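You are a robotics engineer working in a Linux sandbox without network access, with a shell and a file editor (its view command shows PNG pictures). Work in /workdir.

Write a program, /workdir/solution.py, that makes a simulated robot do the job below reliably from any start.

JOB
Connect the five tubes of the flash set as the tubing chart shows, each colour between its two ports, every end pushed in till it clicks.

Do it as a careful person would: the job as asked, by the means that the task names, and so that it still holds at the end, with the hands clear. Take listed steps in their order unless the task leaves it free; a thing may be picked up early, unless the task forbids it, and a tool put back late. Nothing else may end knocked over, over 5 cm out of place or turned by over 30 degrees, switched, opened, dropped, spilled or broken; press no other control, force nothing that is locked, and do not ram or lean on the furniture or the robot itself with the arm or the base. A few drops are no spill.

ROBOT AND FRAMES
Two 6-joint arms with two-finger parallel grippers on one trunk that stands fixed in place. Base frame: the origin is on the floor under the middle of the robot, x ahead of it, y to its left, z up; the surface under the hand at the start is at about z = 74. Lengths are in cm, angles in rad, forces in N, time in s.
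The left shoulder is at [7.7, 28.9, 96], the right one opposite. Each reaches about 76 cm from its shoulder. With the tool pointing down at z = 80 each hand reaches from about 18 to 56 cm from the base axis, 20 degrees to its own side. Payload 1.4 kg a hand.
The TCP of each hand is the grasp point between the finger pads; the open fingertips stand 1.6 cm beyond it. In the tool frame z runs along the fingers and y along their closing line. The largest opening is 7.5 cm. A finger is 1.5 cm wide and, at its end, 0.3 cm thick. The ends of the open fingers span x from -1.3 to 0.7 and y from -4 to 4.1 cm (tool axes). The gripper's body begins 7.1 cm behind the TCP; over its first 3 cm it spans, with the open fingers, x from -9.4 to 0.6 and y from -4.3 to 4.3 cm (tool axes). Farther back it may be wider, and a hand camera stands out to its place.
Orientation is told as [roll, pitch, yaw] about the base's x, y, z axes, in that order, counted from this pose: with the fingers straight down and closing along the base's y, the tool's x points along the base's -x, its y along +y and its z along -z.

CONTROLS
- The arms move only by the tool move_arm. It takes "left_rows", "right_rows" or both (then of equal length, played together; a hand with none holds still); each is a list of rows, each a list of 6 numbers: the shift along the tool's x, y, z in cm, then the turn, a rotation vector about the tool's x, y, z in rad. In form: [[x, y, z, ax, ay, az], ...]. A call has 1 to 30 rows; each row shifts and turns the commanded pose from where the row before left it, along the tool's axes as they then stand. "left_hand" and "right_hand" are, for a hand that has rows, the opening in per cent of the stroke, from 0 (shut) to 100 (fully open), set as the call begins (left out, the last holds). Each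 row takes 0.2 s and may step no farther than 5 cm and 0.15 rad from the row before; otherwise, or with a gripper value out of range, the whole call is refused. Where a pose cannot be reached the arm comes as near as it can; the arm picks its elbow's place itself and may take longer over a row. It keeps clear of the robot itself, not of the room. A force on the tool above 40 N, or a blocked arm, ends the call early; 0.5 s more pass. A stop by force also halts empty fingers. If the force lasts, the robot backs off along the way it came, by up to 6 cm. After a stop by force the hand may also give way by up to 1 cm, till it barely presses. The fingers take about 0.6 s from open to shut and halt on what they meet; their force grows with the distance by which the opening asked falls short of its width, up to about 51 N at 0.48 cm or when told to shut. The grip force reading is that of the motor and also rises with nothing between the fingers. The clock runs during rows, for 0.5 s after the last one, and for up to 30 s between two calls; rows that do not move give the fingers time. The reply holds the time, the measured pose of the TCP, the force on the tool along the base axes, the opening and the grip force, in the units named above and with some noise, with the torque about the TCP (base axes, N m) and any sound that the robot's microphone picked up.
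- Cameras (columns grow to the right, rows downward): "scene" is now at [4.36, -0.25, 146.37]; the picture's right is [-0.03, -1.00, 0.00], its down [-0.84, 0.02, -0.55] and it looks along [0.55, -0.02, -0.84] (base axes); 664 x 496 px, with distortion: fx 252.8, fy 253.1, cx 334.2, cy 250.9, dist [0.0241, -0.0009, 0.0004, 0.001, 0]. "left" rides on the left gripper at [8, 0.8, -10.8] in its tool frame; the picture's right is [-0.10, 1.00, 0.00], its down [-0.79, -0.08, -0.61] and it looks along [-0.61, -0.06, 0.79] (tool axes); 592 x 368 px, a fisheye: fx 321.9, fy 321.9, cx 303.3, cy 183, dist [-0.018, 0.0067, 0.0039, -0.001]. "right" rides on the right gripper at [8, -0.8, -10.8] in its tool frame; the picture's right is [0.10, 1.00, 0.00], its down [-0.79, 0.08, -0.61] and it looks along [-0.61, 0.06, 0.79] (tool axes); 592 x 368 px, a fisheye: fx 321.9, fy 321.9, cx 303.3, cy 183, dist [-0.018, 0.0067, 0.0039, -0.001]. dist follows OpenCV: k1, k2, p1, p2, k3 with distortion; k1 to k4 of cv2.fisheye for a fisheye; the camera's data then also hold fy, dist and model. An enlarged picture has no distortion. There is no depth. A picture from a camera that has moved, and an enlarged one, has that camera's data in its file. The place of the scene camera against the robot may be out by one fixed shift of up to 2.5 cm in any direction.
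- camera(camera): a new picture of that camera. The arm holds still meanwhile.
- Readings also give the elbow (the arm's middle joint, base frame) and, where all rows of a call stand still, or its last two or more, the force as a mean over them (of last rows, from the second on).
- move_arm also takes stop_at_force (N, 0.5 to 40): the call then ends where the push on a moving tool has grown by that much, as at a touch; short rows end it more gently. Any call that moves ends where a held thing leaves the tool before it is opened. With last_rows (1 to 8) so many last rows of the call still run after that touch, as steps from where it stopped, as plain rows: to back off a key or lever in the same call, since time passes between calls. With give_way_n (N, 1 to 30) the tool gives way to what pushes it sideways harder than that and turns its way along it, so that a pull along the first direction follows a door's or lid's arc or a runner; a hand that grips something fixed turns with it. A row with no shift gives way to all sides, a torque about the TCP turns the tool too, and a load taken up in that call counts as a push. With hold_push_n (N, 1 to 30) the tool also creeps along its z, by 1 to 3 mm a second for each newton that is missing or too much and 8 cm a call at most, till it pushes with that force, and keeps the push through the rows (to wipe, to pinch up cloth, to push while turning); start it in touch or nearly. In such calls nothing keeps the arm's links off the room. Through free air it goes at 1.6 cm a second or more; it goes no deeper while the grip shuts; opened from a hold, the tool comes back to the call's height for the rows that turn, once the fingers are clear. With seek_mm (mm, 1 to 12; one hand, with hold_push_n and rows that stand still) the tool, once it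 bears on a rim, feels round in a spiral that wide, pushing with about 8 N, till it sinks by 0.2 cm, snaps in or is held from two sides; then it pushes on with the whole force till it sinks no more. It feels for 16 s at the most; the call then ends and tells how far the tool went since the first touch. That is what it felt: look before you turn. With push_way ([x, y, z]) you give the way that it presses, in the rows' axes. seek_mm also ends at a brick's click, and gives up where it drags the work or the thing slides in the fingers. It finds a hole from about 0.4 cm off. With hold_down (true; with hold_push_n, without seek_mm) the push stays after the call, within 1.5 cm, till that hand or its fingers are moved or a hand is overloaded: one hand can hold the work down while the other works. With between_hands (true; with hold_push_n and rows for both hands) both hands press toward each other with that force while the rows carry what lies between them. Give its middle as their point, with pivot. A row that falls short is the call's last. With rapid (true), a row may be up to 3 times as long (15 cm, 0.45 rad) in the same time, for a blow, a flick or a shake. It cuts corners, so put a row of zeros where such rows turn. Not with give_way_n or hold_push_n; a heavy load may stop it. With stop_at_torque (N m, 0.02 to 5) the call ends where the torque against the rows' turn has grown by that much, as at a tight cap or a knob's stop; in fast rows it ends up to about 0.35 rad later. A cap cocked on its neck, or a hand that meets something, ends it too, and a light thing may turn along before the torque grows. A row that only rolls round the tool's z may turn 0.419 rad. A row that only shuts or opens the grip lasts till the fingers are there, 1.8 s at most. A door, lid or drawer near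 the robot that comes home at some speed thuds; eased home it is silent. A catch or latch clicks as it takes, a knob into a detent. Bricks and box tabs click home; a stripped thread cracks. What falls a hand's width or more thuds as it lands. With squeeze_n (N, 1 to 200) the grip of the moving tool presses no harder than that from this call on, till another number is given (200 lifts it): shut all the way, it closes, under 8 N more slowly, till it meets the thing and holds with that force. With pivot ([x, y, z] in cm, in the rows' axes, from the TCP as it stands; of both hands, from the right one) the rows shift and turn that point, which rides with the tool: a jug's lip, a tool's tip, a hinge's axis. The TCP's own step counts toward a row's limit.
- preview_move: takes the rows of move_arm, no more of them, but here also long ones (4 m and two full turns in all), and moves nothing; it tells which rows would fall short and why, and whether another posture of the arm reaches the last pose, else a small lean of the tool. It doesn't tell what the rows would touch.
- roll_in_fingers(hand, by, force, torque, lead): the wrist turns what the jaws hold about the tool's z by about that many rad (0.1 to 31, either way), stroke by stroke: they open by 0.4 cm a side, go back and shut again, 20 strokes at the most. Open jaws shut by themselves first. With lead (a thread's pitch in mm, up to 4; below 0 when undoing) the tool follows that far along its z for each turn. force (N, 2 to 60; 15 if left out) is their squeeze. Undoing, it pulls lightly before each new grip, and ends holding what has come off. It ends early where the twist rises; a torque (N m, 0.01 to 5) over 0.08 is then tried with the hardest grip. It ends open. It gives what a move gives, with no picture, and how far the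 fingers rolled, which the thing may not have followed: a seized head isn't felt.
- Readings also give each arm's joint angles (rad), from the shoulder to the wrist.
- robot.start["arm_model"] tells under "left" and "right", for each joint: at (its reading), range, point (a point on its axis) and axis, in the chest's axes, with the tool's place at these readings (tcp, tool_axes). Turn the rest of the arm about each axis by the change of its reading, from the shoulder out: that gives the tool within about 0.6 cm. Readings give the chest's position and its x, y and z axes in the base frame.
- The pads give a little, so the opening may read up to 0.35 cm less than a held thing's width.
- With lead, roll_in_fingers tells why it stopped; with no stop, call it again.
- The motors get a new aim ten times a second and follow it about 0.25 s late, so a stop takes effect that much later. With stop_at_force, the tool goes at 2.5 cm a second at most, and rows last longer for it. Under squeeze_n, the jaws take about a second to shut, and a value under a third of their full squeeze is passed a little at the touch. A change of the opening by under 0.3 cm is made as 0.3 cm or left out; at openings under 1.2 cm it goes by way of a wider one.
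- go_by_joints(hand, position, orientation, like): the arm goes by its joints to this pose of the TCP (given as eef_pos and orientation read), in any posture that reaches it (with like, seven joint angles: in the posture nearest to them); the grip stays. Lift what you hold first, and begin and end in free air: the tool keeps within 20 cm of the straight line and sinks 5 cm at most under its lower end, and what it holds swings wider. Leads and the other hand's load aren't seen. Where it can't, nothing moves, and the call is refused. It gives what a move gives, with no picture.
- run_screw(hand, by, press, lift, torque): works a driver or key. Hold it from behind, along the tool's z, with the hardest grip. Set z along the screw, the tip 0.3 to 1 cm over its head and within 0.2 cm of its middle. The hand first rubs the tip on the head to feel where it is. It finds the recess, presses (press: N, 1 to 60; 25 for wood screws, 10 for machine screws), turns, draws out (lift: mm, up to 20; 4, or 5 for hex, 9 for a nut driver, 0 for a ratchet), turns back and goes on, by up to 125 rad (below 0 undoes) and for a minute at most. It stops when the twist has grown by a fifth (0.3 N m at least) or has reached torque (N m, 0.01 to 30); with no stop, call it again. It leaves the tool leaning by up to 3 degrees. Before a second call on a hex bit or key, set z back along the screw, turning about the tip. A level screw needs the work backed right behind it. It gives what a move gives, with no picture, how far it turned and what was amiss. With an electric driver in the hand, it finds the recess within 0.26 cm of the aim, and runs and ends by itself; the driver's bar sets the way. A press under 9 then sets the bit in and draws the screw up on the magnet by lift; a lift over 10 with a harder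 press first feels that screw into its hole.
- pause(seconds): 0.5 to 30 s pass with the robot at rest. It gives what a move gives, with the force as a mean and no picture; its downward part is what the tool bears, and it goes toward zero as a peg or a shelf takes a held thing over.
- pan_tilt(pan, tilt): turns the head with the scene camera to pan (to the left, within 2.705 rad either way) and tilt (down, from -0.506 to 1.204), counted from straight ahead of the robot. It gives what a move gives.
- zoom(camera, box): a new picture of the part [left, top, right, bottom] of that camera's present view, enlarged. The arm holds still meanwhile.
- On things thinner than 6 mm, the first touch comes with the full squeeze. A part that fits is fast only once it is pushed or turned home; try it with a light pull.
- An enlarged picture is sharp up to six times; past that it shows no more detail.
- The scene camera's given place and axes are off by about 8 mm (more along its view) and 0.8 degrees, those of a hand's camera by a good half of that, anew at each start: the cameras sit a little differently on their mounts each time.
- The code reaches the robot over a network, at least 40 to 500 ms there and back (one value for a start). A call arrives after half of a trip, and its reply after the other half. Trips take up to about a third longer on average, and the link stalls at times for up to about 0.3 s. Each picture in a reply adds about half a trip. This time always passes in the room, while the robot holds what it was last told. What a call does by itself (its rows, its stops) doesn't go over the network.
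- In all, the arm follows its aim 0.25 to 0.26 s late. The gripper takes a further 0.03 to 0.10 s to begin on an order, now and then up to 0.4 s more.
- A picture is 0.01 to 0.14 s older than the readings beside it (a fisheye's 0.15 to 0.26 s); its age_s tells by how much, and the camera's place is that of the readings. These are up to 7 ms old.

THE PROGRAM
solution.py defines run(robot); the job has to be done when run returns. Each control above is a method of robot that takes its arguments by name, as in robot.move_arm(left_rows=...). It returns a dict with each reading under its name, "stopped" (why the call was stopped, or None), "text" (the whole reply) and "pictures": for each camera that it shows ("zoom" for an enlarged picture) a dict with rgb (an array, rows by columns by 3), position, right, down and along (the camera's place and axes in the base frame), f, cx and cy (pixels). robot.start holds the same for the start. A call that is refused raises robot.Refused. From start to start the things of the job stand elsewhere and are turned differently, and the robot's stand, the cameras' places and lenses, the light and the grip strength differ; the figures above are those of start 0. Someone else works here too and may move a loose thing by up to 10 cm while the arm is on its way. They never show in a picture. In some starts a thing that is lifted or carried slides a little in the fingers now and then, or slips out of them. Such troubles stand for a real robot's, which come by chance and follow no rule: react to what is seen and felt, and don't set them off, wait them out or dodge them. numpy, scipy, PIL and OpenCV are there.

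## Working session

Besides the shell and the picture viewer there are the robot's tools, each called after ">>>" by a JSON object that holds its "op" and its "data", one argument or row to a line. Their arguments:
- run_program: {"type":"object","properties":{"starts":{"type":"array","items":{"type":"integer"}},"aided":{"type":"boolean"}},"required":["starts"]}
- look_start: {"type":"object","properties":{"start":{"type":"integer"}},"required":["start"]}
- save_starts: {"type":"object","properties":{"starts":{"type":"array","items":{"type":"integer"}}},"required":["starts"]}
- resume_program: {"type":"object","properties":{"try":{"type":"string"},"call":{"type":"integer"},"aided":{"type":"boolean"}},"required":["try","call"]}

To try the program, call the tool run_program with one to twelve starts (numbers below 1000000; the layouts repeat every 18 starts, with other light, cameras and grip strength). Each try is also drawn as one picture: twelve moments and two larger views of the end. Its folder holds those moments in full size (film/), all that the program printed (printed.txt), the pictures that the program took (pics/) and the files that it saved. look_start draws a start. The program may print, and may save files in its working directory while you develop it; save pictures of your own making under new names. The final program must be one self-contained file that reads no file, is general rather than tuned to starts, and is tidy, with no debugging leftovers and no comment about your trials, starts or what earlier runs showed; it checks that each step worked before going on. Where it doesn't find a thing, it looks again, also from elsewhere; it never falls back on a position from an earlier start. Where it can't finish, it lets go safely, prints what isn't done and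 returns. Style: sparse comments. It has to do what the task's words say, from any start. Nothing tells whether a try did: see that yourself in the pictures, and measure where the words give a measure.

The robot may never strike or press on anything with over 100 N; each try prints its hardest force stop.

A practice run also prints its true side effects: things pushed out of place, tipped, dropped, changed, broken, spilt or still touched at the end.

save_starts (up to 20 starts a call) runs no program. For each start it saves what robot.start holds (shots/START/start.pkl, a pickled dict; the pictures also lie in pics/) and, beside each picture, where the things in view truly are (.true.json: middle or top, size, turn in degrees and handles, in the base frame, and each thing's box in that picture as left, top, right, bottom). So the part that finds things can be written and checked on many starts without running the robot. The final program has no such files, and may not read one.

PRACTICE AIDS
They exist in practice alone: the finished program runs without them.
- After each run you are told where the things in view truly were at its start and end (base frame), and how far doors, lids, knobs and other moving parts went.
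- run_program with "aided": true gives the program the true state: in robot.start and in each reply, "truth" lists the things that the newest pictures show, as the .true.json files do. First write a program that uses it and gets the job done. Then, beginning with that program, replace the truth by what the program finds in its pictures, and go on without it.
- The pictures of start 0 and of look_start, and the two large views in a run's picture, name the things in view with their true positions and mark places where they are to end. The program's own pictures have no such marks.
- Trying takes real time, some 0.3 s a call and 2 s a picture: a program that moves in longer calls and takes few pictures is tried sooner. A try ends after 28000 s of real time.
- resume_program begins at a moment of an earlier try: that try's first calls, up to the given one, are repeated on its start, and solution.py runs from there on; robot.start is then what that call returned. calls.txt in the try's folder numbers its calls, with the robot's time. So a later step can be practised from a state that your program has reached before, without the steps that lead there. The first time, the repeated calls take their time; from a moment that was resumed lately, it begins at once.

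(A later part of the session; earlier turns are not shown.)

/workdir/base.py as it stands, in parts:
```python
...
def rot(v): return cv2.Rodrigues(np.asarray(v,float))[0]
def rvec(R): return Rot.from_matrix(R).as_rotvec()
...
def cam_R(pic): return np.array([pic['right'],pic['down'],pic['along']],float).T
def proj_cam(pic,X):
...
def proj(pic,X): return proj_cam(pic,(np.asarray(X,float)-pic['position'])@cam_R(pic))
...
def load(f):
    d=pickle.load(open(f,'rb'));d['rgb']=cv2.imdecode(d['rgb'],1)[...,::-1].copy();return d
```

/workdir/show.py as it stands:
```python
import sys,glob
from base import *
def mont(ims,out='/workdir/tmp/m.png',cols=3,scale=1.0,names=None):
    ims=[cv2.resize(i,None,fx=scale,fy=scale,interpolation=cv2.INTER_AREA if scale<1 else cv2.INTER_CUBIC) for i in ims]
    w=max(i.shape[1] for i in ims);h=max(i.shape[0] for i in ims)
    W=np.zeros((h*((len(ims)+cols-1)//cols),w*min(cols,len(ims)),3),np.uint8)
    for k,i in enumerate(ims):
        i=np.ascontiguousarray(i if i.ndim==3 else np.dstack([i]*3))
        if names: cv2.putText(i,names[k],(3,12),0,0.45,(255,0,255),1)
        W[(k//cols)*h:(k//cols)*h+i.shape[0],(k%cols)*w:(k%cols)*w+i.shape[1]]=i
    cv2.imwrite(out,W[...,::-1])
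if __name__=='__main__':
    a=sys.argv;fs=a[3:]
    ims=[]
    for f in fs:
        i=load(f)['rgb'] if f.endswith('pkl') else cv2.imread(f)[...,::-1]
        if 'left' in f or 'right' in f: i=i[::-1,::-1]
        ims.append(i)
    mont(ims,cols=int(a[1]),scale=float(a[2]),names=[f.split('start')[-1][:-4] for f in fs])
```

View /workdir/tmp/m.png

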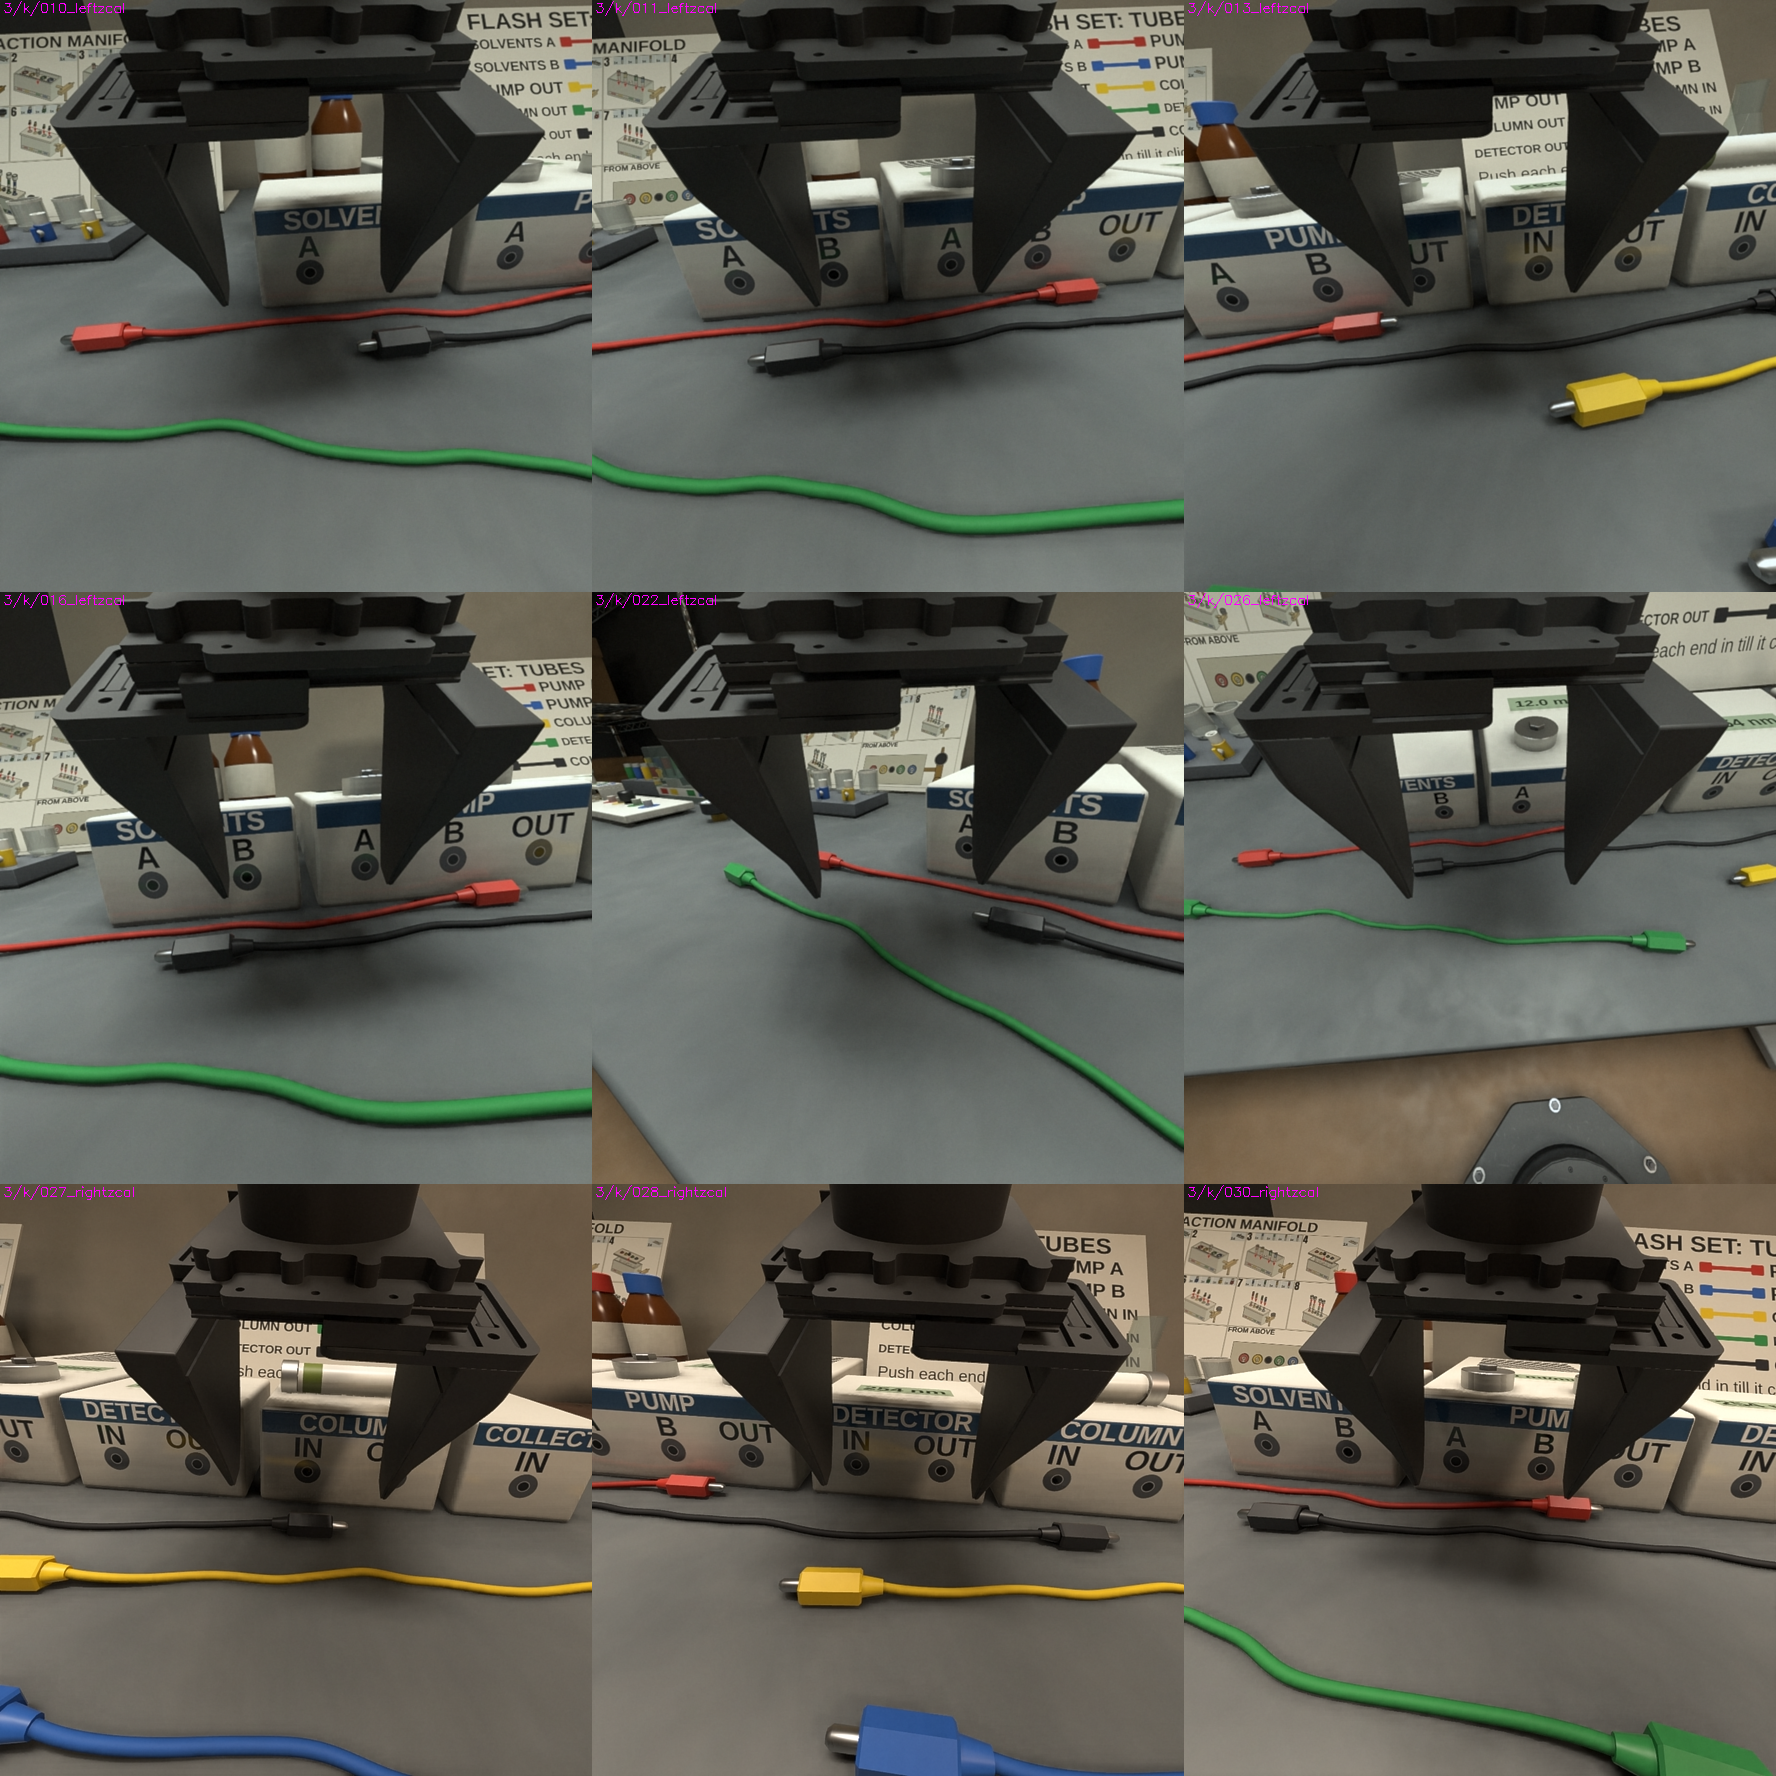

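```bash
cd /workdir; cat > t1.py <<'EOF'
from base import *
from show import mont
import glob
def rect(p,x,y0,y1,z0,z1,s):
    Y,Z=np.meshgrid(np.arange(y0,y1,-1/s),np.arange(z1,z0,-1/s))
    uv=proj(p,np.stack([0*Y+x,Y,Z],-1)).astype(np.float32)
    return cv2.remap(p['rgb'],uv[...,0],uv[...,1],cv2.INTER_CUBIC)
ps=[load(f) for f in sorted(glob.glob('runs/005_start3/k/*set.pkl'))]
ims=[rect(p,52,25,-40,72,82,28) for p in ps]
im=np.max(ims,0)
for y in range(25,-40,-5): cv2.line(im,((25-y)*28,0),((25-y)*28,20),(255,0,0),1);cv2.putText(im,str(y),((25-y)*28,30),0,0.4,(255,0,0))
for z in range(72,82): cv2.line(im,(0,(82-z)*28),(40,(82-z)*28),(255,0,0),1);cv2.putText(im,str(z),(0,(82-z)*28),0,0.4,(255,0,0))
ims=[im]
for n in (10,11,12,13,27,28):
    p=load(glob.glob(f'runs/005_start3/k/{n:03d}*')[0]);ims.append(rect(p,52,25,-40,73,81,28))
mont(ims,cols=1)
EOF
python3 t1.py
```

```text
(no output)
```

View /workdir/tmp/m.png

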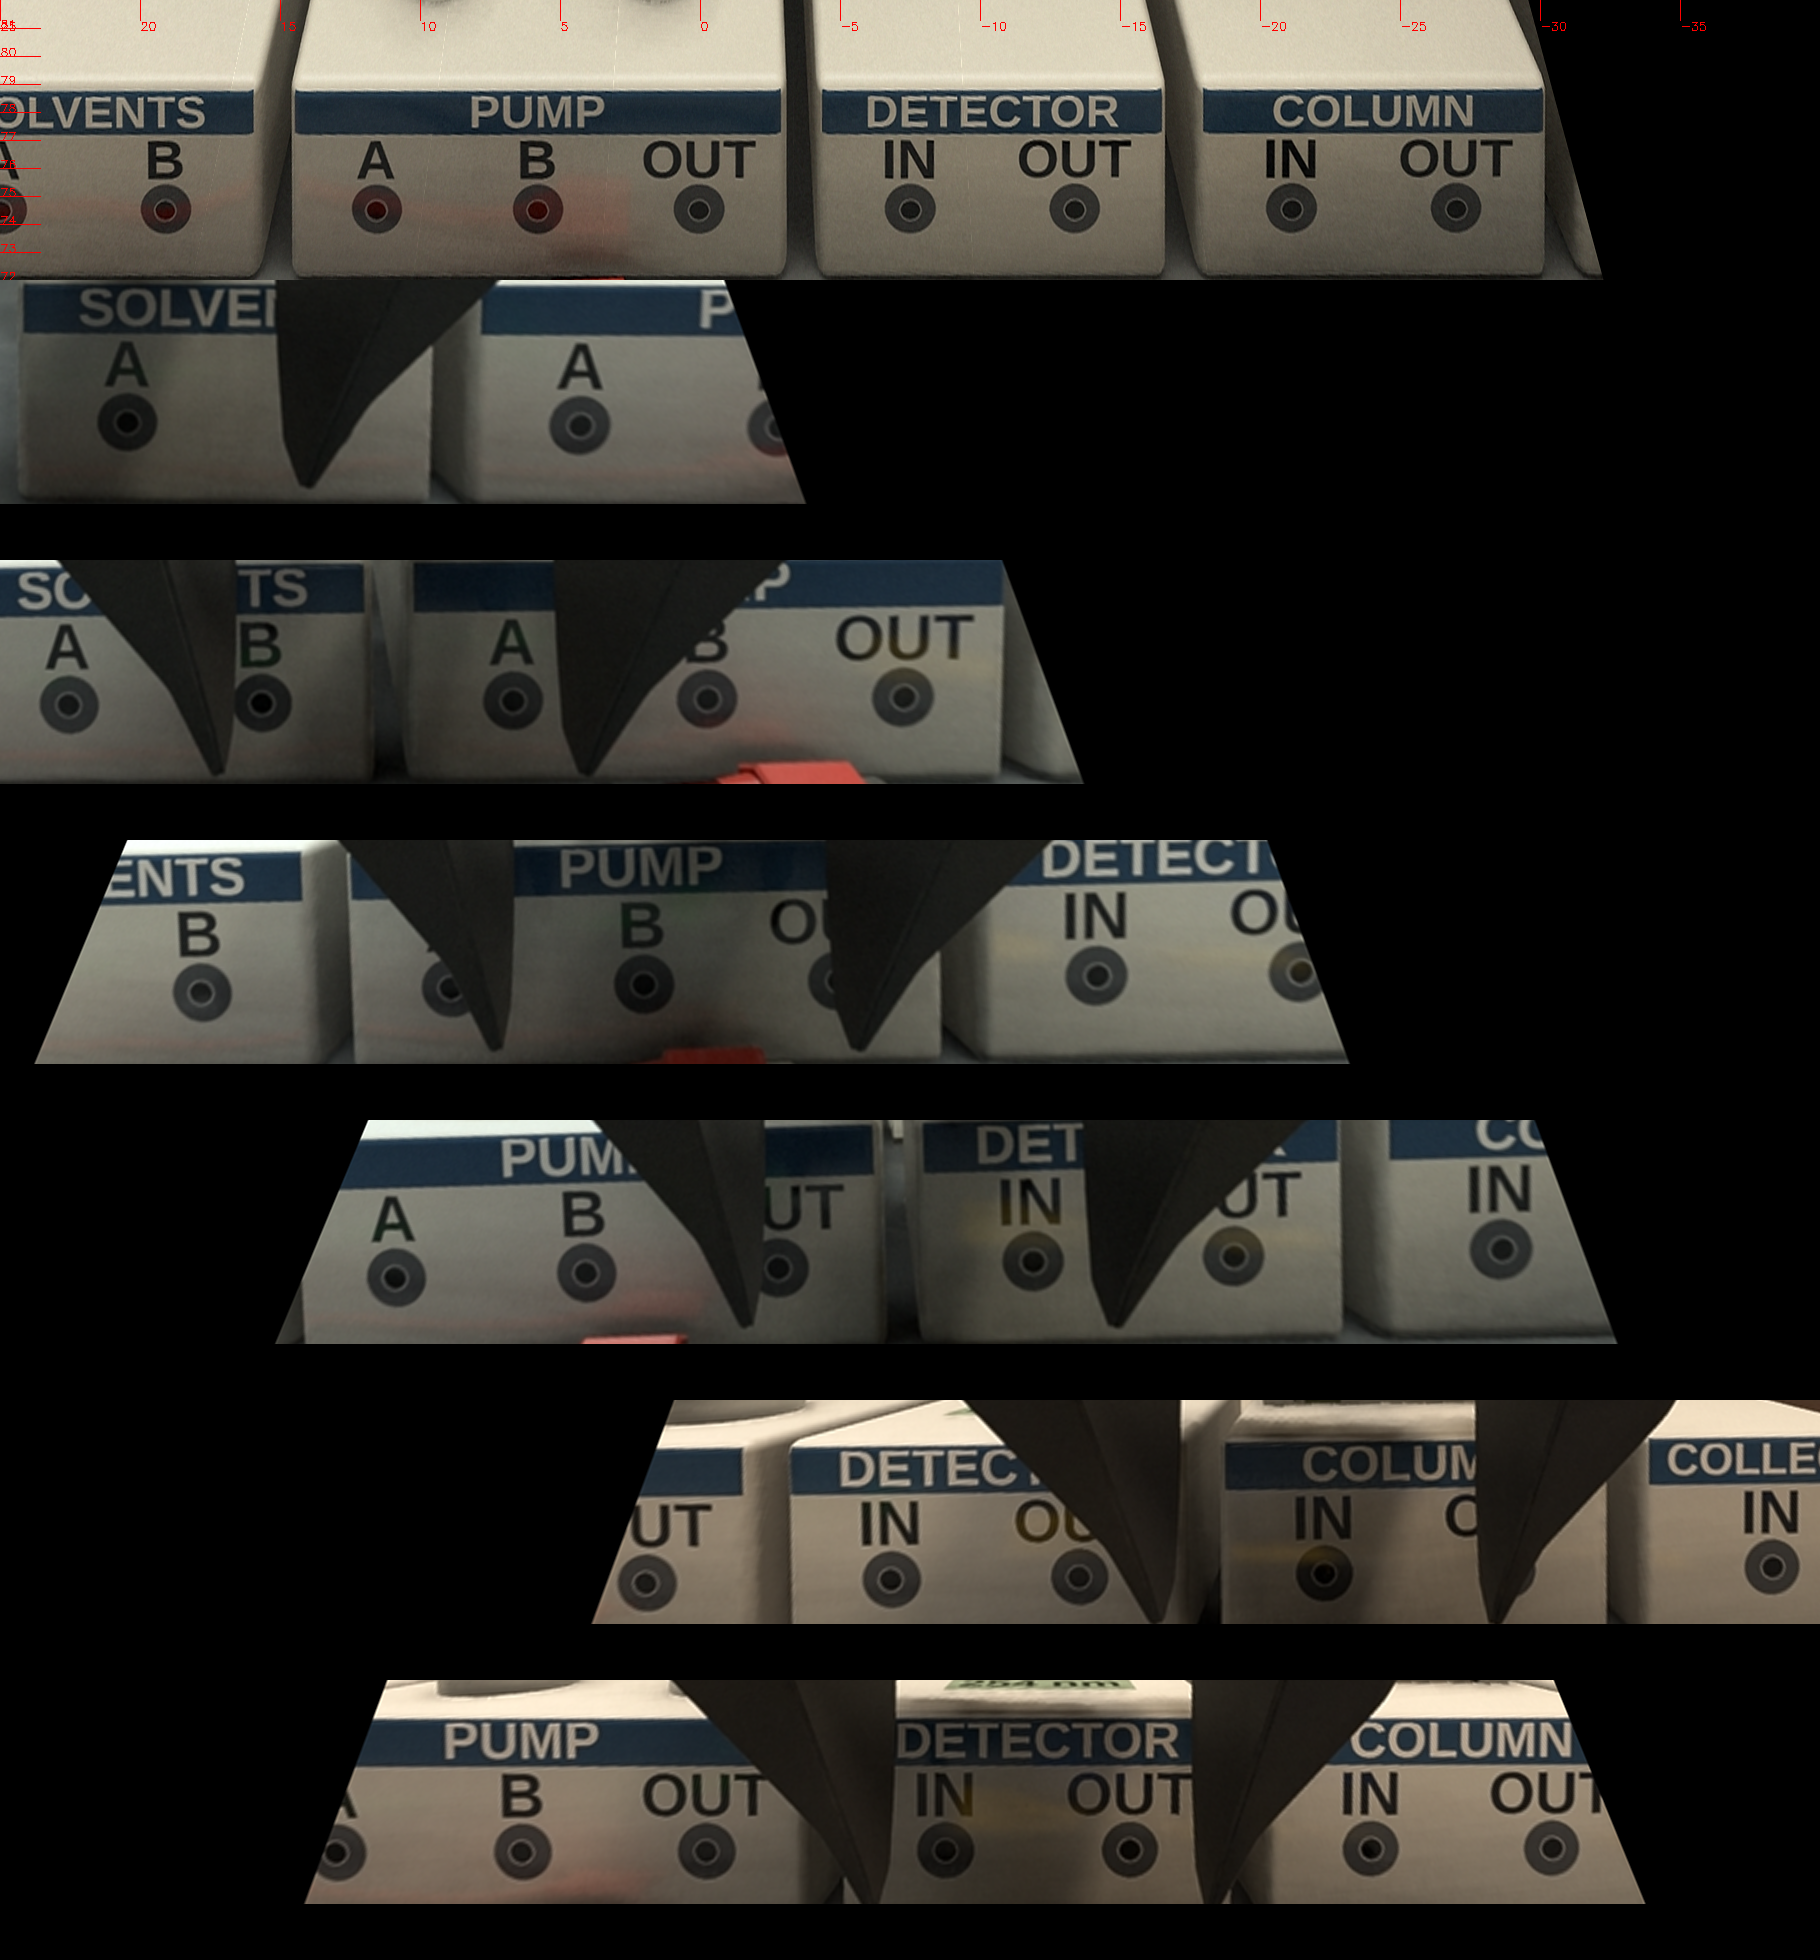

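```bash
cd /workdir; cat > t2.py <<'EOF'
from base import *
from show import mont
import glob
from scipy.optimize import least_squares
# calibrate the scene camera on the true plug places, then measure the ports
def top(p,z,s=20):
    X,Y=np.meshgrid(np.arange(58,27,-1/s),np.arange(62,-62,-1/s),indexing='ij')
    uv=proj(p,np.stack([X,Y,0*X+z],-1)).astype(np.float32)
    return cv2.remap(p['rgb'],uv[...,0],uv[...,1],cv2.INTER_LINEAR)
for s in (0,3,4,5,7):
    ps=[load(f) for f in sorted(glob.glob(f'runs/004_start{s}/k/*tab.pkl'))]
    tr=json.load(open(f'shots/{s}/pics/000_scene.true.json'))['things']
    im=np.max([top(p,74.65) for p in ps],0).astype(float)
    r,g,b=np.moveaxis(im/np.median(im[200:450,600:1800].reshape(-1,3),0),2,0)
    M={'red':(r>1.8*g),'blue':(b>1.7*r),'green':(g>1.4*r)&(g>1.3*b),'yellow':(g>2*b)&(r>2*b)}
    A=[];B=[]
    for t in tr:
        c=t['name'].split()[0]
        if 'end' not in t['name'] or c not in M: continue
        m=cv2.morphologyEx(M[c].astype(np.uint8),cv2.MORPH_OPEN,cv2.getStructuringElement(cv2.MORPH_ELLIPSE,(25,25)))
        n,l,st,ce=cv2.connectedComponentsWithStats(m)
        xy=np.c_[58-ce[1:,1]/20,62-ce[1:,0]/20]
        if n<2: continue
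        d=np.linalg.norm(xy-t['centre'][:2],axis=1)
        if d.min()<5: A.append(np.r_[xy[d.argmin()],74.65]);B.append(t['centre'][:2]+[74.65])
    A=np.array(A);B=np.array(B);c=np.array(ps[0]['position'])
    def res(v):
        d=(A-c)@rot(v[3:]).T;o=c+v[:3];P=o+d*((74.65-o[2])/d[:,2])[:,None]
        return np.r_[(P-B)[:,:2].ravel()/0.05,v[:3]/2,v[3:]/0.012]
    f=least_squares(res,np.zeros(6));v=f.x
    print(s,len(A),v[:3].round(2),np.degrees(v[3:]).round(2),np.abs(f.fun[:-6]).max()*0.05)
    ps=[load(f) for f in sorted(glob.glob(f'runs/004_start{s}/k/*set.pkl'))]
    for p in ps:
        p['position']=c+v[:3]
        for k in('right','down','along'):p[k]=rot(v[3:])@p[k]
    def rect(p,x,y0,y1,z0,z1,s):
        Y,Z=np.meshgrid(np.arange(y0,y1,-1/s),np.arange(z1,z0,-1/s))
        uv=proj(p,np.stack([0*Y+x,Y,Z],-1)).astype(np.float32)
        return cv2.remap(p['rgb'],uv[...,0],uv[...,1],cv2.INTER_CUBIC)
    im=np.max([rect(p,50,40,-42,72,82,22) for p in ps],0)
    g=im.mean(2).astype(np.float32)
    yy,xx=np.mgrid[-25:26,-25:26];rr=np.hypot(xx,yy)/22
    T=np.clip((rr-0.85)*22+0.5,0,1).astype(np.float32)
    c=cv2.matchTemplate(g,T,cv2.TM_CCOEFF_NORMED)
    pk=np.argwhere((c==cv2.dilate(c,np.ones((41,41))))&(c>0.75));pk=pk[np.argsort(pk[:,1])]
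    print((40-(pk[:,1]+25)/22).round(2),(82-(pk[:,0]+25)/22).round(2))
    if s==0: ims=[]
    im=im.copy()
    for z in range(72,82): cv2.line(im,(0,(82-z)*22),(1900 if z==74 else 200,(82-z)*22),(255,0,0),1)
    ims.append(im)
mont(ims,cols=1)
EOF
python3 t2.py
```

```text
0 8 [-1.37 -0.09 -0.52] [-0.84 -0.77  0.18] 0.20745449936878835
[ 27.68  21.91  14.45   8.77   3.09  -4.32 -10.14 -17.82 -23.64 -32.14] [74.23 74.23 74.23 74.23 74.23 74.23 74.23 74.18 74.18 74.18]
3 8 [-0.47 -1.73 -0.58] [-0.15  0.79 -0.15] 0.21846875619139716
[ 22.59  16.82   9.36   3.68  -2.    -9.45 -15.27 -22.91 -28.73 -37.27] [74.14 74.14 74.14 74.14 74.18 74.14 74.18 74.14 74.18 74.14]
4 8 [-0.14  1.63 -0.87] [-0.11  0.76  0.16] 0.2082041932131471
[ 22.5   16.68   9.23   3.55  -2.14  -9.59 -15.41 -23.05 -28.86] [74.05 74.05 74.09 74.05 74.09 74.05 74.09 74.05 74.09]
5 8 [-1.28  0.82  0.73] [ 0.35  0.13 -0.04] 0.19981127404117327
[ 37.95  32.14  24.73  19.05  13.32   5.86   0.05  -7.59 -13.41 -21.91] [74.18 74.18 74.18 74.18 74.18 74.14 74.14 74.14 74.14 74.14]
7 7 [ 1.96  1.24 -1.58] [ 0.23 -0.58 -0.38] 0.2030337013610719
[ 27.64  21.86  14.41   8.68   3.    -4.45 -10.27 -17.91 -23.73 -32.23] [74.05 74.05 74.09 74.09 74.09 74.09 74.14 74.14 74.14 74.14]
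```

View /workdir/tmp/m.png

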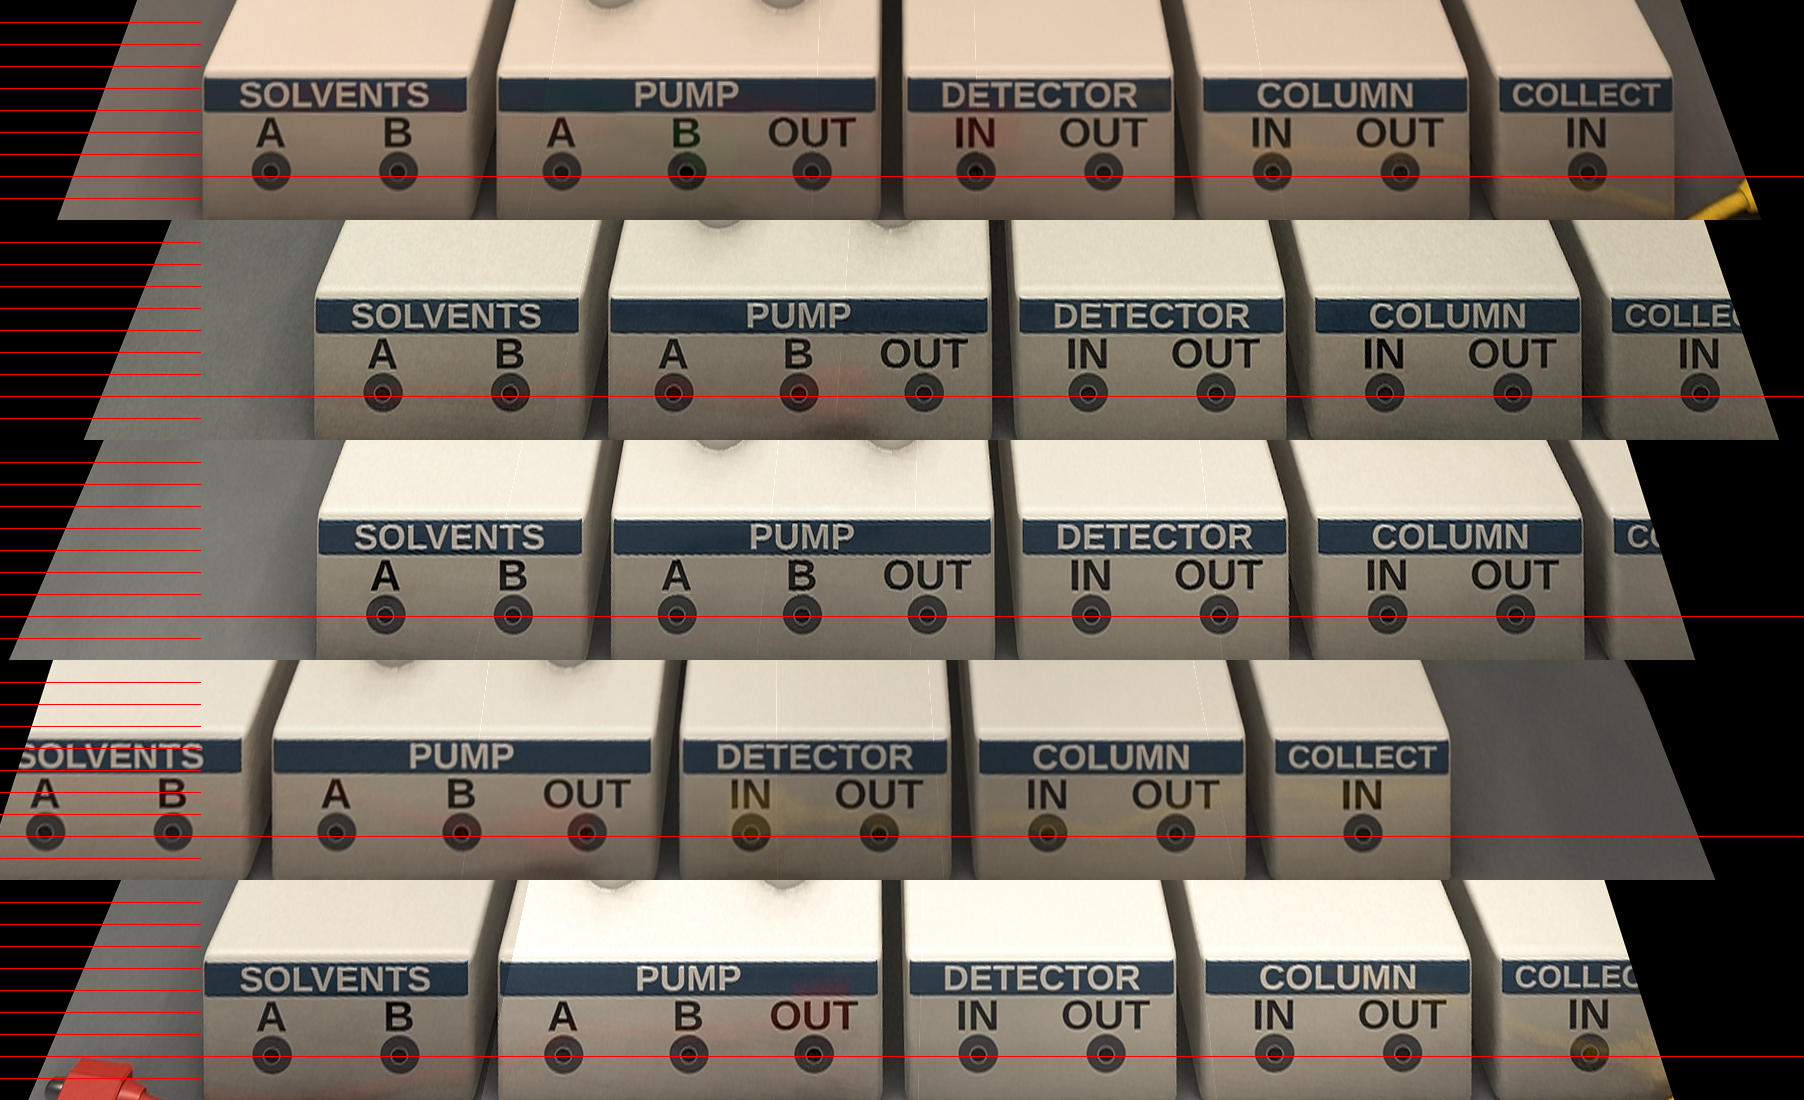

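```bash
cd /workdir; cat > panel.py <<'EOF'
from base import *
from scipy.optimize import least_squares
PORT_Y=-np.array([0,5.6,12.8,18.3,23.8,31.0,36.6,44.0,49.6,57.8])
MODS=[(3.2,-8.8),(-9.8,-26.8),(-27.8,-39.8),(-40.8,-52.8),(-53.8,-61.8)]
PORT_Z=2.4;BAND=(5.0,6.5);RING=0.85
def panel_edges():
    P=[];N=[];K=[]
    for i,y in enumerate(PORT_Y):
        for a in np.arange(20)*np.pi/10:
            n=np.array([0,np.cos(a),np.sin(a)])
            if n[2]>0.9: continue
            P.append([0,y,PORT_Z]+RING*n);N.append(n);K.append(i)
    for a,b in MODS:
        for y in np.arange(a-0.6,b+0.5,-0.5):
            P+= [[0,y,BAND[0]],[0,y,BAND[1]]];N+=[[0,0,-1],[0,0,1]];K+=[10,11]
    return np.array(P,float),np.array(N,float),np.array(K)
def sample(img,uv):
    uv=uv.astype(np.float32)
    return cv2.remap(img,uv[...,0],uv[...,1],cv2.INTER_LINEAR,borderValue=float('nan'))
def logray(pic,s=0.8): return np.log(cv2.GaussianBlur(pic['rgb'][...,:2].astype(np.float32).mean(2),(0,0),s)+12)
def view(pic,R,t): return lambda X: proj_cam(pic,(X-t)@R)
def coarse(pic,R,t,span=2.6,s=8):
    g=logray(pic)
    ys=np.arange(10,-68,-1/s);zs=np.arange(11,-4,-1/s)
    Y,Z=np.meshgrid(ys,zs);X=np.stack([0*Y,Y,Z],-1)
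    im=sample(g,view(pic,R,t)(X));im[((X-t)@R)[...,2]<1]=np.nan
    ok=np.isfinite(im);im=np.where(ok,im,0).astype(np.float32)
    yy,xx=np.mgrid[-12:13,-12:13];rr=np.hypot(xx,yy)/s
    T=np.clip((rr-RING)*s+0.5,0,1).astype(np.float32)
    c=cv2.matchTemplate(im,T,cv2.TM_CCOEFF_NORMED,mask=((rr<1.35)&(rr>0.4)&(yy>-s*1.05)).astype(np.float32));c=np.nan_to_num(c,posinf=0,neginf=0)
    c[cv2.erode(ok.astype(np.uint8),np.ones((21,21)))[12:-12,12:-12]==0]=0
    pk=np.argwhere((c==cv2.dilate(c,np.ones((9,9))))&(c>0.7))
    return np.c_[ys[pk[:,1]+12],zs[pk[:,0]+12]],c[pk[:,0],pk[:,1]]
def refine(pic,R,t,ranges=(0.5,0.3,0.15,0.1),sig=(2.0,0.1),prior=None):
    g=logray(pic);P,N,K=panel_edges();R0_,t0=prior or (R,t)
    for rg in ranges:
        d=np.linspace(-rg-0.06,rg+0.06,41)
        X=P[:,None]+d[None,:,None]*N[:,None]
        v=sample(g,view(pic,R,t)(X));w=max(1,int(round(0.06/(d[1]-d[0]))))
        gr=np.nan_to_num(v[:,2*w:]-v[:,:-2*w]);j=gr.argmax(1);i=np.arange(len(P))
        ok=(gr[i,j]>0.12)&(j>0)&(j<gr.shape[1]-1)&np.isfinite(v).all(1)&(((P-t)@R)[:,2]>1)
        j=np.clip(j,1,gr.shape[1]-2);a,b,c=gr[i,j-1],gr[i,j],gr[i,j+1]
        off=d[j+w]+(d[1]-d[0])*0.5*(a-c)/np.minimum(a-2*b+c,-1e-6)
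        ray=((P+off[:,None]*N)[ok]-t)@R;Pk,Nk=P[ok],N[ok]
        def miss(x):
            D=ray@(rot(x[3:])@R).T;o=t+x[:3]
            return np.sum((o-D*(o[0]/D[:,0])[:,None]-Pk)*Nk,1)
        f=least_squares(lambda x:np.r_[miss(x)/(rg/4),(t+x[:3]-t0)/sig[0]/3,rvec(rot(x[3:])@R@R0_.T)/sig[1]/3],np.zeros(6),loss='cauchy')
        e=miss(f.x);R,t=rot(f.x[3:])@R,t+f.x[:3]
    return R,t,e,K[ok]
def locate(pic,R,t,span=2.7):
    pk,sc=coarse(pic,R,t);best=(0,None)
    M=np.c_[PORT_Y,0*PORT_Y+PORT_Z];cy=t[1]
    for a in range(len(pk)):
        for m in M:
            if np.abs(pk[a]-m).max()>span+0.08*abs(m[0]-cy): continue
            for k in np.arange(0.9,1.11,0.02):
                for sl in np.arange(-0.09,0.1,0.03):
                    Q=pk[a]+np.c_[(M[:,0]-m[0])*k,(M[:,0]-m[0])*sl]
                    D=np.linalg.norm(Q[:,None]-pk[None],axis=2)
                    v=np.sum(sc[D.argmin(1)]*np.clip(1-D.min(1)/0.6,0,1))-0.05*np.linalg.norm(pk[a]-m)
                    if v>best[0]: best=(v,np.c_[np.arange(10),D.argmin(1)][D.min(1)<0.6])
    if best[1] is None: return None
    I,Jx=best[1].T
    ray=(np.c_[0*I,pk[Jx]]-t)@R
    def res(x):
        D=ray@(rot(x[3:])@R).T;o=t+x[:3]
        return np.r_[((o-D*(o[0]/D[:,0])[:,None])[:,1:]-M[I]).ravel()/0.08,x[:3]/1.0,x[3:]/0.05]
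    x=least_squares(res,np.zeros(6)).x
    return refine(pic,rot(x[3:])@R,t+x[:3],prior=(R,t))
EOF
cat > t3.py <<'EOF'
from panel import *
import glob
O=np.array([48.45,21.75,74.0])
E={10:[],11:[]};ER=[]
for f in sorted(glob.glob('runs/005_start3/k/*cal.pkl')):
    p=load(f);R=cam_R(p);t=np.array(p['position'])-O;t0=time.time()
    r=locate(p,R,t)
    if r is None: print(f,'none');continue
    R1,t1,e,K=r;h='left' if 'left' in f else 'right'
    P=np.array(p['read'][h+'_eef_pos'])-O
    tcp=t1+R1@R.T@(P-t)
    g=np.abs(e)<0.04
    print(f[-17:-8],'n',g.sum(),len(e),'rms%.3f'%np.sqrt(np.mean(e[g]**2)),'dcam',(t1-t).round(2),'dtcp',(tcp-P).round(2),'rot',np.degrees(rvec(R1@R.T)).round(1),'q',np.array(p['read'][h+'_joint angles'])[J].round(2),'%.2f'%(time.time()-t0))
    for k in E:E[k]+=list(e[K==k])
    ER+=list(e[K<10])
print([np.median(E[k]) for k in E],np.median(ER))
EOF
python3 t3.py
```

```text
/010_left n 72 94 rms0.019 dcam [ 0.54  0.29 -0.18] dtcp [ 0.22  0.73 -0.9 ] rot [0.5 3.4 1.9] q [0.24 0.43 2.15 0.05 1.69 0.2 ] 0.17
/011_left n 120 150 rms0.017 dcam [ 0.84  0.72 -0.19] dtcp [ 0.49  0.98 -0.95] rot [0.9 3.5 0.8] q [0.49 0.54 1.98 0.15 1.8  0.43] 0.17
/012_left n 124 160 rms0.015 dcam [ 0.91  0.84 -0.3 ] dtcp [ 0.59  1.16 -1.01] rot [1.5 3.3 0.8] q [0.69 0.73 1.65 0.35 1.89 0.62] 0.16
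/013_left n 138 164 rms0.016 dcam [ 0.95  0.95 -0.56] dtcp [ 0.71  1.31 -1.12] rot [1.9 2.6 0.8] q [0.83 0.95 1.21 0.61 1.94 0.76] 0.17
/014_left n 124 162 rms0.018 dcam [ 1.01  0.97 -0.38] dtcp [ 0.71  1.35 -1.06] rot [1.5 3.1 1.1] q [0.7  0.73 1.64 0.36 1.9  0.63] 0.18
/015_left n 120 139 rms0.016 dcam [ 0.8   0.74 -0.3 ] dtcp [ 0.48  1.04 -1.01] rot [1.  3.3 0.9] q [0.49 0.55 1.98 0.15 1.81 0.44] 0.17
/016_left n 122 127 rms0.014 dcam [ 0.83  0.91 -0.38] dtcp [ 0.66  1.16 -1.06] rot [0.8 3.  0.9] q [ 0.53  0.49  2.17 -0.13  1.9   0.43] 0.18
/017_left n 112 144 rms0.019 dcam [ 0.78  0.58 -0.3 ] dtcp [ 0.32  0.91 -0.91] rot [1.1 3.3 0.9] q [0.45 0.66 1.72 0.49 1.71 0.43] 0.21
/018_left n 121 145 rms0.017 dcam [ 0.91  0.79 -0.23] dtcp [ 0.56  1.11 -0.99] rot [1.  3.6 1. ] q [0.49 0.54 1.98 0.16 1.8  0.44] 0.17
/019_left n 71 133 rms0.021 dcam [1.46 0.71 1.62] dtcp [0.68 1.1  0.12] rot [1.4 7.2 1.1] q [0.61 0.34 2.29 0.09 1.86 0.54] 0.25
/020_left n 128 192 rms0.021 dcam [ 1.15  0.83 -0.08] dtcp [ 0.74  1.07 -0.95] rot [0.7 4.1 0.8] q [0.49 0.4  1.9  0.36 1.81 0.44] 0.19
/021_left n 122 147 rms0.017 dcam [ 0.88  0.76 -0.21] dtcp [ 0.55  1.06 -0.95] rot [0.9 3.5 1. ] q [0.49 0.53 1.99 0.16 1.81 0.44] 0.17
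/022_left n 40 45 rms0.019 dcam [-1.55 -1.6  -4.36] dtcp [-1.78 -0.04 -2.42] rot [ 1.  -9.9  8.1] q [0.33 0.38 2.21 0.22 1.98 0.86] 0.24
/023_left n 56 117 rms0.020 dcam [1.14 0.03 0.8 ] dtcp [ 0.52  0.26 -0.45] rot [0.5 7.2 1.1] q [ 0.18  0.32  2.32  0.01  1.37 -0.37] 0.25
/024_left n 104 182 rms0.020 dcam [1.18 0.32 0.49] dtcp [ 0.71  0.68 -0.66] rot [2.  6.2 1.1] q [ 0.61  0.52  2.    0.1   1.48 -0.17] 0.23
/025_left n 66 123 rms0.016 dcam [1.43 1.41 0.91] dtcp [ 0.66  1.69 -0.11] rot [1.4 6.6 0.7] q [0.74 0.68 1.7  0.63 2.07 1.3 ] 0.18
/026_left n 70 130 rms0.021 dcam [ 1.05  0.44 -0.11] dtcp [ 0.44  0.97 -0.55] rot [1.8 3.2 1.4] q [0.48 0.53 1.67 0.94 1.58 0.48] 0.18
027_right n 140 186 rms0.016 dcam [-0.27  0.37  0.74] dtcp [-0.46  0.19  0.3 ] rot [ 0.3  2.1 -1. ] q [0.23 0.43 2.16 0.04 1.69 0.2 ] 0.13
028_right n 170 221 rms0.015 dcam [-0.24  0.35  0.7 ] dtcp [-0.44  0.18  0.23] rot [-0.1  2.2 -0.7] q [0.49 0.54 1.98 0.15 1.81 0.44] 0.14
029_right n 133 173 rms0.014 dcam [-0.23  0.22  0.44] dtcp [-0.4   0.02  0.06] rot [-0.5  1.8 -0.7] q [0.7  0.72 1.65 0.36 1.9  0.63] 0.15
030_right n 150 191 rms0.014 dcam [-0.18  0.19  0.29] dtcp [-0.35 -0.05 -0.1 ] rot [-0.8  1.8 -0.8] q [0.83 0.96 1.2  0.61 1.95 0.76] 0.15
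031_right n 130 165 rms0.013 dcam [-0.11  0.18  0.46] dtcp [-0.29 -0.07  0.04] rot [-0.5  2.  -1. ] q [0.69 0.72 1.66 0.35 1.9  0.63] 0.14
032_right n 168 217 rms0.015 dcam [-0.18  0.28  0.69] dtcp [-0.39  0.06  0.2 ] rot [-0.2  2.3 -0.9] q [0.5  0.54 1.98 0.16 1.82 0.44] 0.16
033_right n 171 197 rms0.013 dcam [-0.38  0.22  0.44] dtcp [-0.48  0.02  0.04] rot [-0.1  1.8 -0.8] q [ 0.53  0.48  2.17 -0.14  1.9   0.43] 0.15
034_right n 177 211 rms0.019 dcam [-0.08  0.43  0.67] dtcp [-0.33  0.21  0.32] rot [-0.3  1.9 -1. ] q [0.45 0.65 1.73 0.49 1.7  0.43] 0.16
035_right n 166 214 rms0.015 dcam [-0.19  0.26  0.65] dtcp [-0.39  0.04  0.18] rot [-0.2  2.2 -1. ] q [0.49 0.54 1.98 0.16 1.81 0.44] 0.15
036_right n 154 200 rms0.020 dcam [-0.24  0.28  0.78] dtcp [-0.42  0.1   0.37] rot [-0.3  1.9 -0.7] q [0.61 0.34 2.3  0.08 1.86 0.55] 0.16
037_right n 194 262 rms0.022 dcam [-0.07  0.36  0.69] dtcp [-0.27  0.16  0.22] rot [-0.1  2.2 -0.9] q [0.49 0.4  1.9  0.37 1.81 0.43] 0.16
038_right n 171 220 rms0.015 dcam [-0.21  0.28  0.66] dtcp [-0.39  0.06  0.24] rot [-0.2  1.9 -1. ] q [0.49 0.53 1.98 0.16 1.81 0.44] 0.15
039_right n 105 148 rms0.020 dcam [0.3  0.44 1.  ] dtcp [-0.04  0.35  0.5 ] rot [ 0.2  2.6 -0.6] q [0.34 0.39 2.21 0.22 1.98 0.87] 0.20
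040_right n 93 161 rms0.018 dcam [-0.22  0.18  1.64] dtcp [-0.58  0.06  0.88] rot [ 0.2  4.8 -0.9] q [ 0.18  0.32  2.32  0.    1.37 -0.36] 0.24
041_right n 115 171 rms0.018 dcam [-0.58 -0.24  0.67] dtcp [-0.67 -0.4   0.26] rot [-0.5  2.3 -0.8] q [ 0.61  0.52  2.01  0.09  1.48 -0.16] 0.16
042_right n 90 142 rms0.019 dcam [0.54 0.07 1.04] dtcp [ 0.18 -0.05  0.5 ] rot [-0.3  3.2 -0.5] q [0.74 0.68 1.69 0.64 2.08 1.3 ] 0.16
043_right n 129 202 rms0.023 dcam [0.36 0.49 0.79] dtcp [0.09 0.23 0.58] rot [-0.6  1.5 -1.1] q [0.48 0.53 1.67 0.94 1.58 0.48] 0.16
[np.float64(-0.018788565702996696), np.float64(-0.06990597054134273)] -0.009289977070264733
```

```bash
cd /workdir; sed -i 's/BAND=(5.0,6.5)/BAND=(5.02,6.42)/; s/RING=0.85/RING=0.84/' panel.py; cat > t4.py <<'EOF'
from panel import *
import panel,glob
O=np.array([48.45,21.75,74.0])
fs=sorted(glob.glob('runs/005_start3/k/*cal.pkl'));ps=[load(f) for f in fs]
def run(b0,b1,ring,ret=False):
    panel.BAND=(b0,b1);panel.RING=ring;out=[];es=[]
    for f,p in zip(fs,ps):
        R=cam_R(p);t=np.array(p['position'])-O
        r=locate(p,R,t);out.append(r);es.append(r[2])
    e=np.concatenate(es);K=np.concatenate([o[3] for o in out])
    print(b0,b1,ring,(np.abs(e)<0.02).sum(),np.round([np.median(e[K==k]) for k in(10,11)]+[np.median(e[K<10])],3), np.round([np.degrees(rvec(o[0]@cam_R(p).T))[1] for o,p in zip(out,ps)][:17],1))
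    return out
for a in [(5.02,6.42,.84),(5.0,6.4,.84),(5.04,6.46,.84),(4.98,6.36,.84),(4.95,6.32,.84)]: run(*a)
EOF
python3 t4.py
```

```text
5.02 6.42 0.84 4465 [-0.001 -0.003 -0.003] [ 4.2  3.6  3.2  2.8  3.   3.6  4.   2.8  3.7  4.1  2.7  3.6 -0.7  5.
  4.1  3.1  2.7]
5.0 6.4 0.84 4437 [-0.003 -0.003 -0.005] [ 3.5  2.9  2.2  2.   2.2  2.8  2.7  2.3  2.9  3.   2.3  2.9 -1.1  4.6
  3.5  2.2  2.3]
5.04 6.46 0.84 4208 [-0.005 -0.014 -0.001] [ 4.9  4.8  4.3  3.7  4.2  4.7  5.3  3.7  4.9  5.1  3.3  4.8 -0.3  5.9
  4.9  4.3  3. ]
4.98 6.36 0.84 4242 [ 0.002  0.01  -0.007] [ 2.4  1.6  0.9  0.8  0.8  1.5  1.1  1.4  1.6  1.1  1.6  1.6 -1.6  3.3
  2.4  0.6  1.8]
4.95 6.32 0.84 3841 [ 0.004  0.016 -0.008] [ 1.  -0.3 -0.9 -1.1 -0.9 -0.2 -1.1  0.3 -0.1 -0.8  0.9 -0.1 -3.5  1.
  0.7 -2.   1.1]
```

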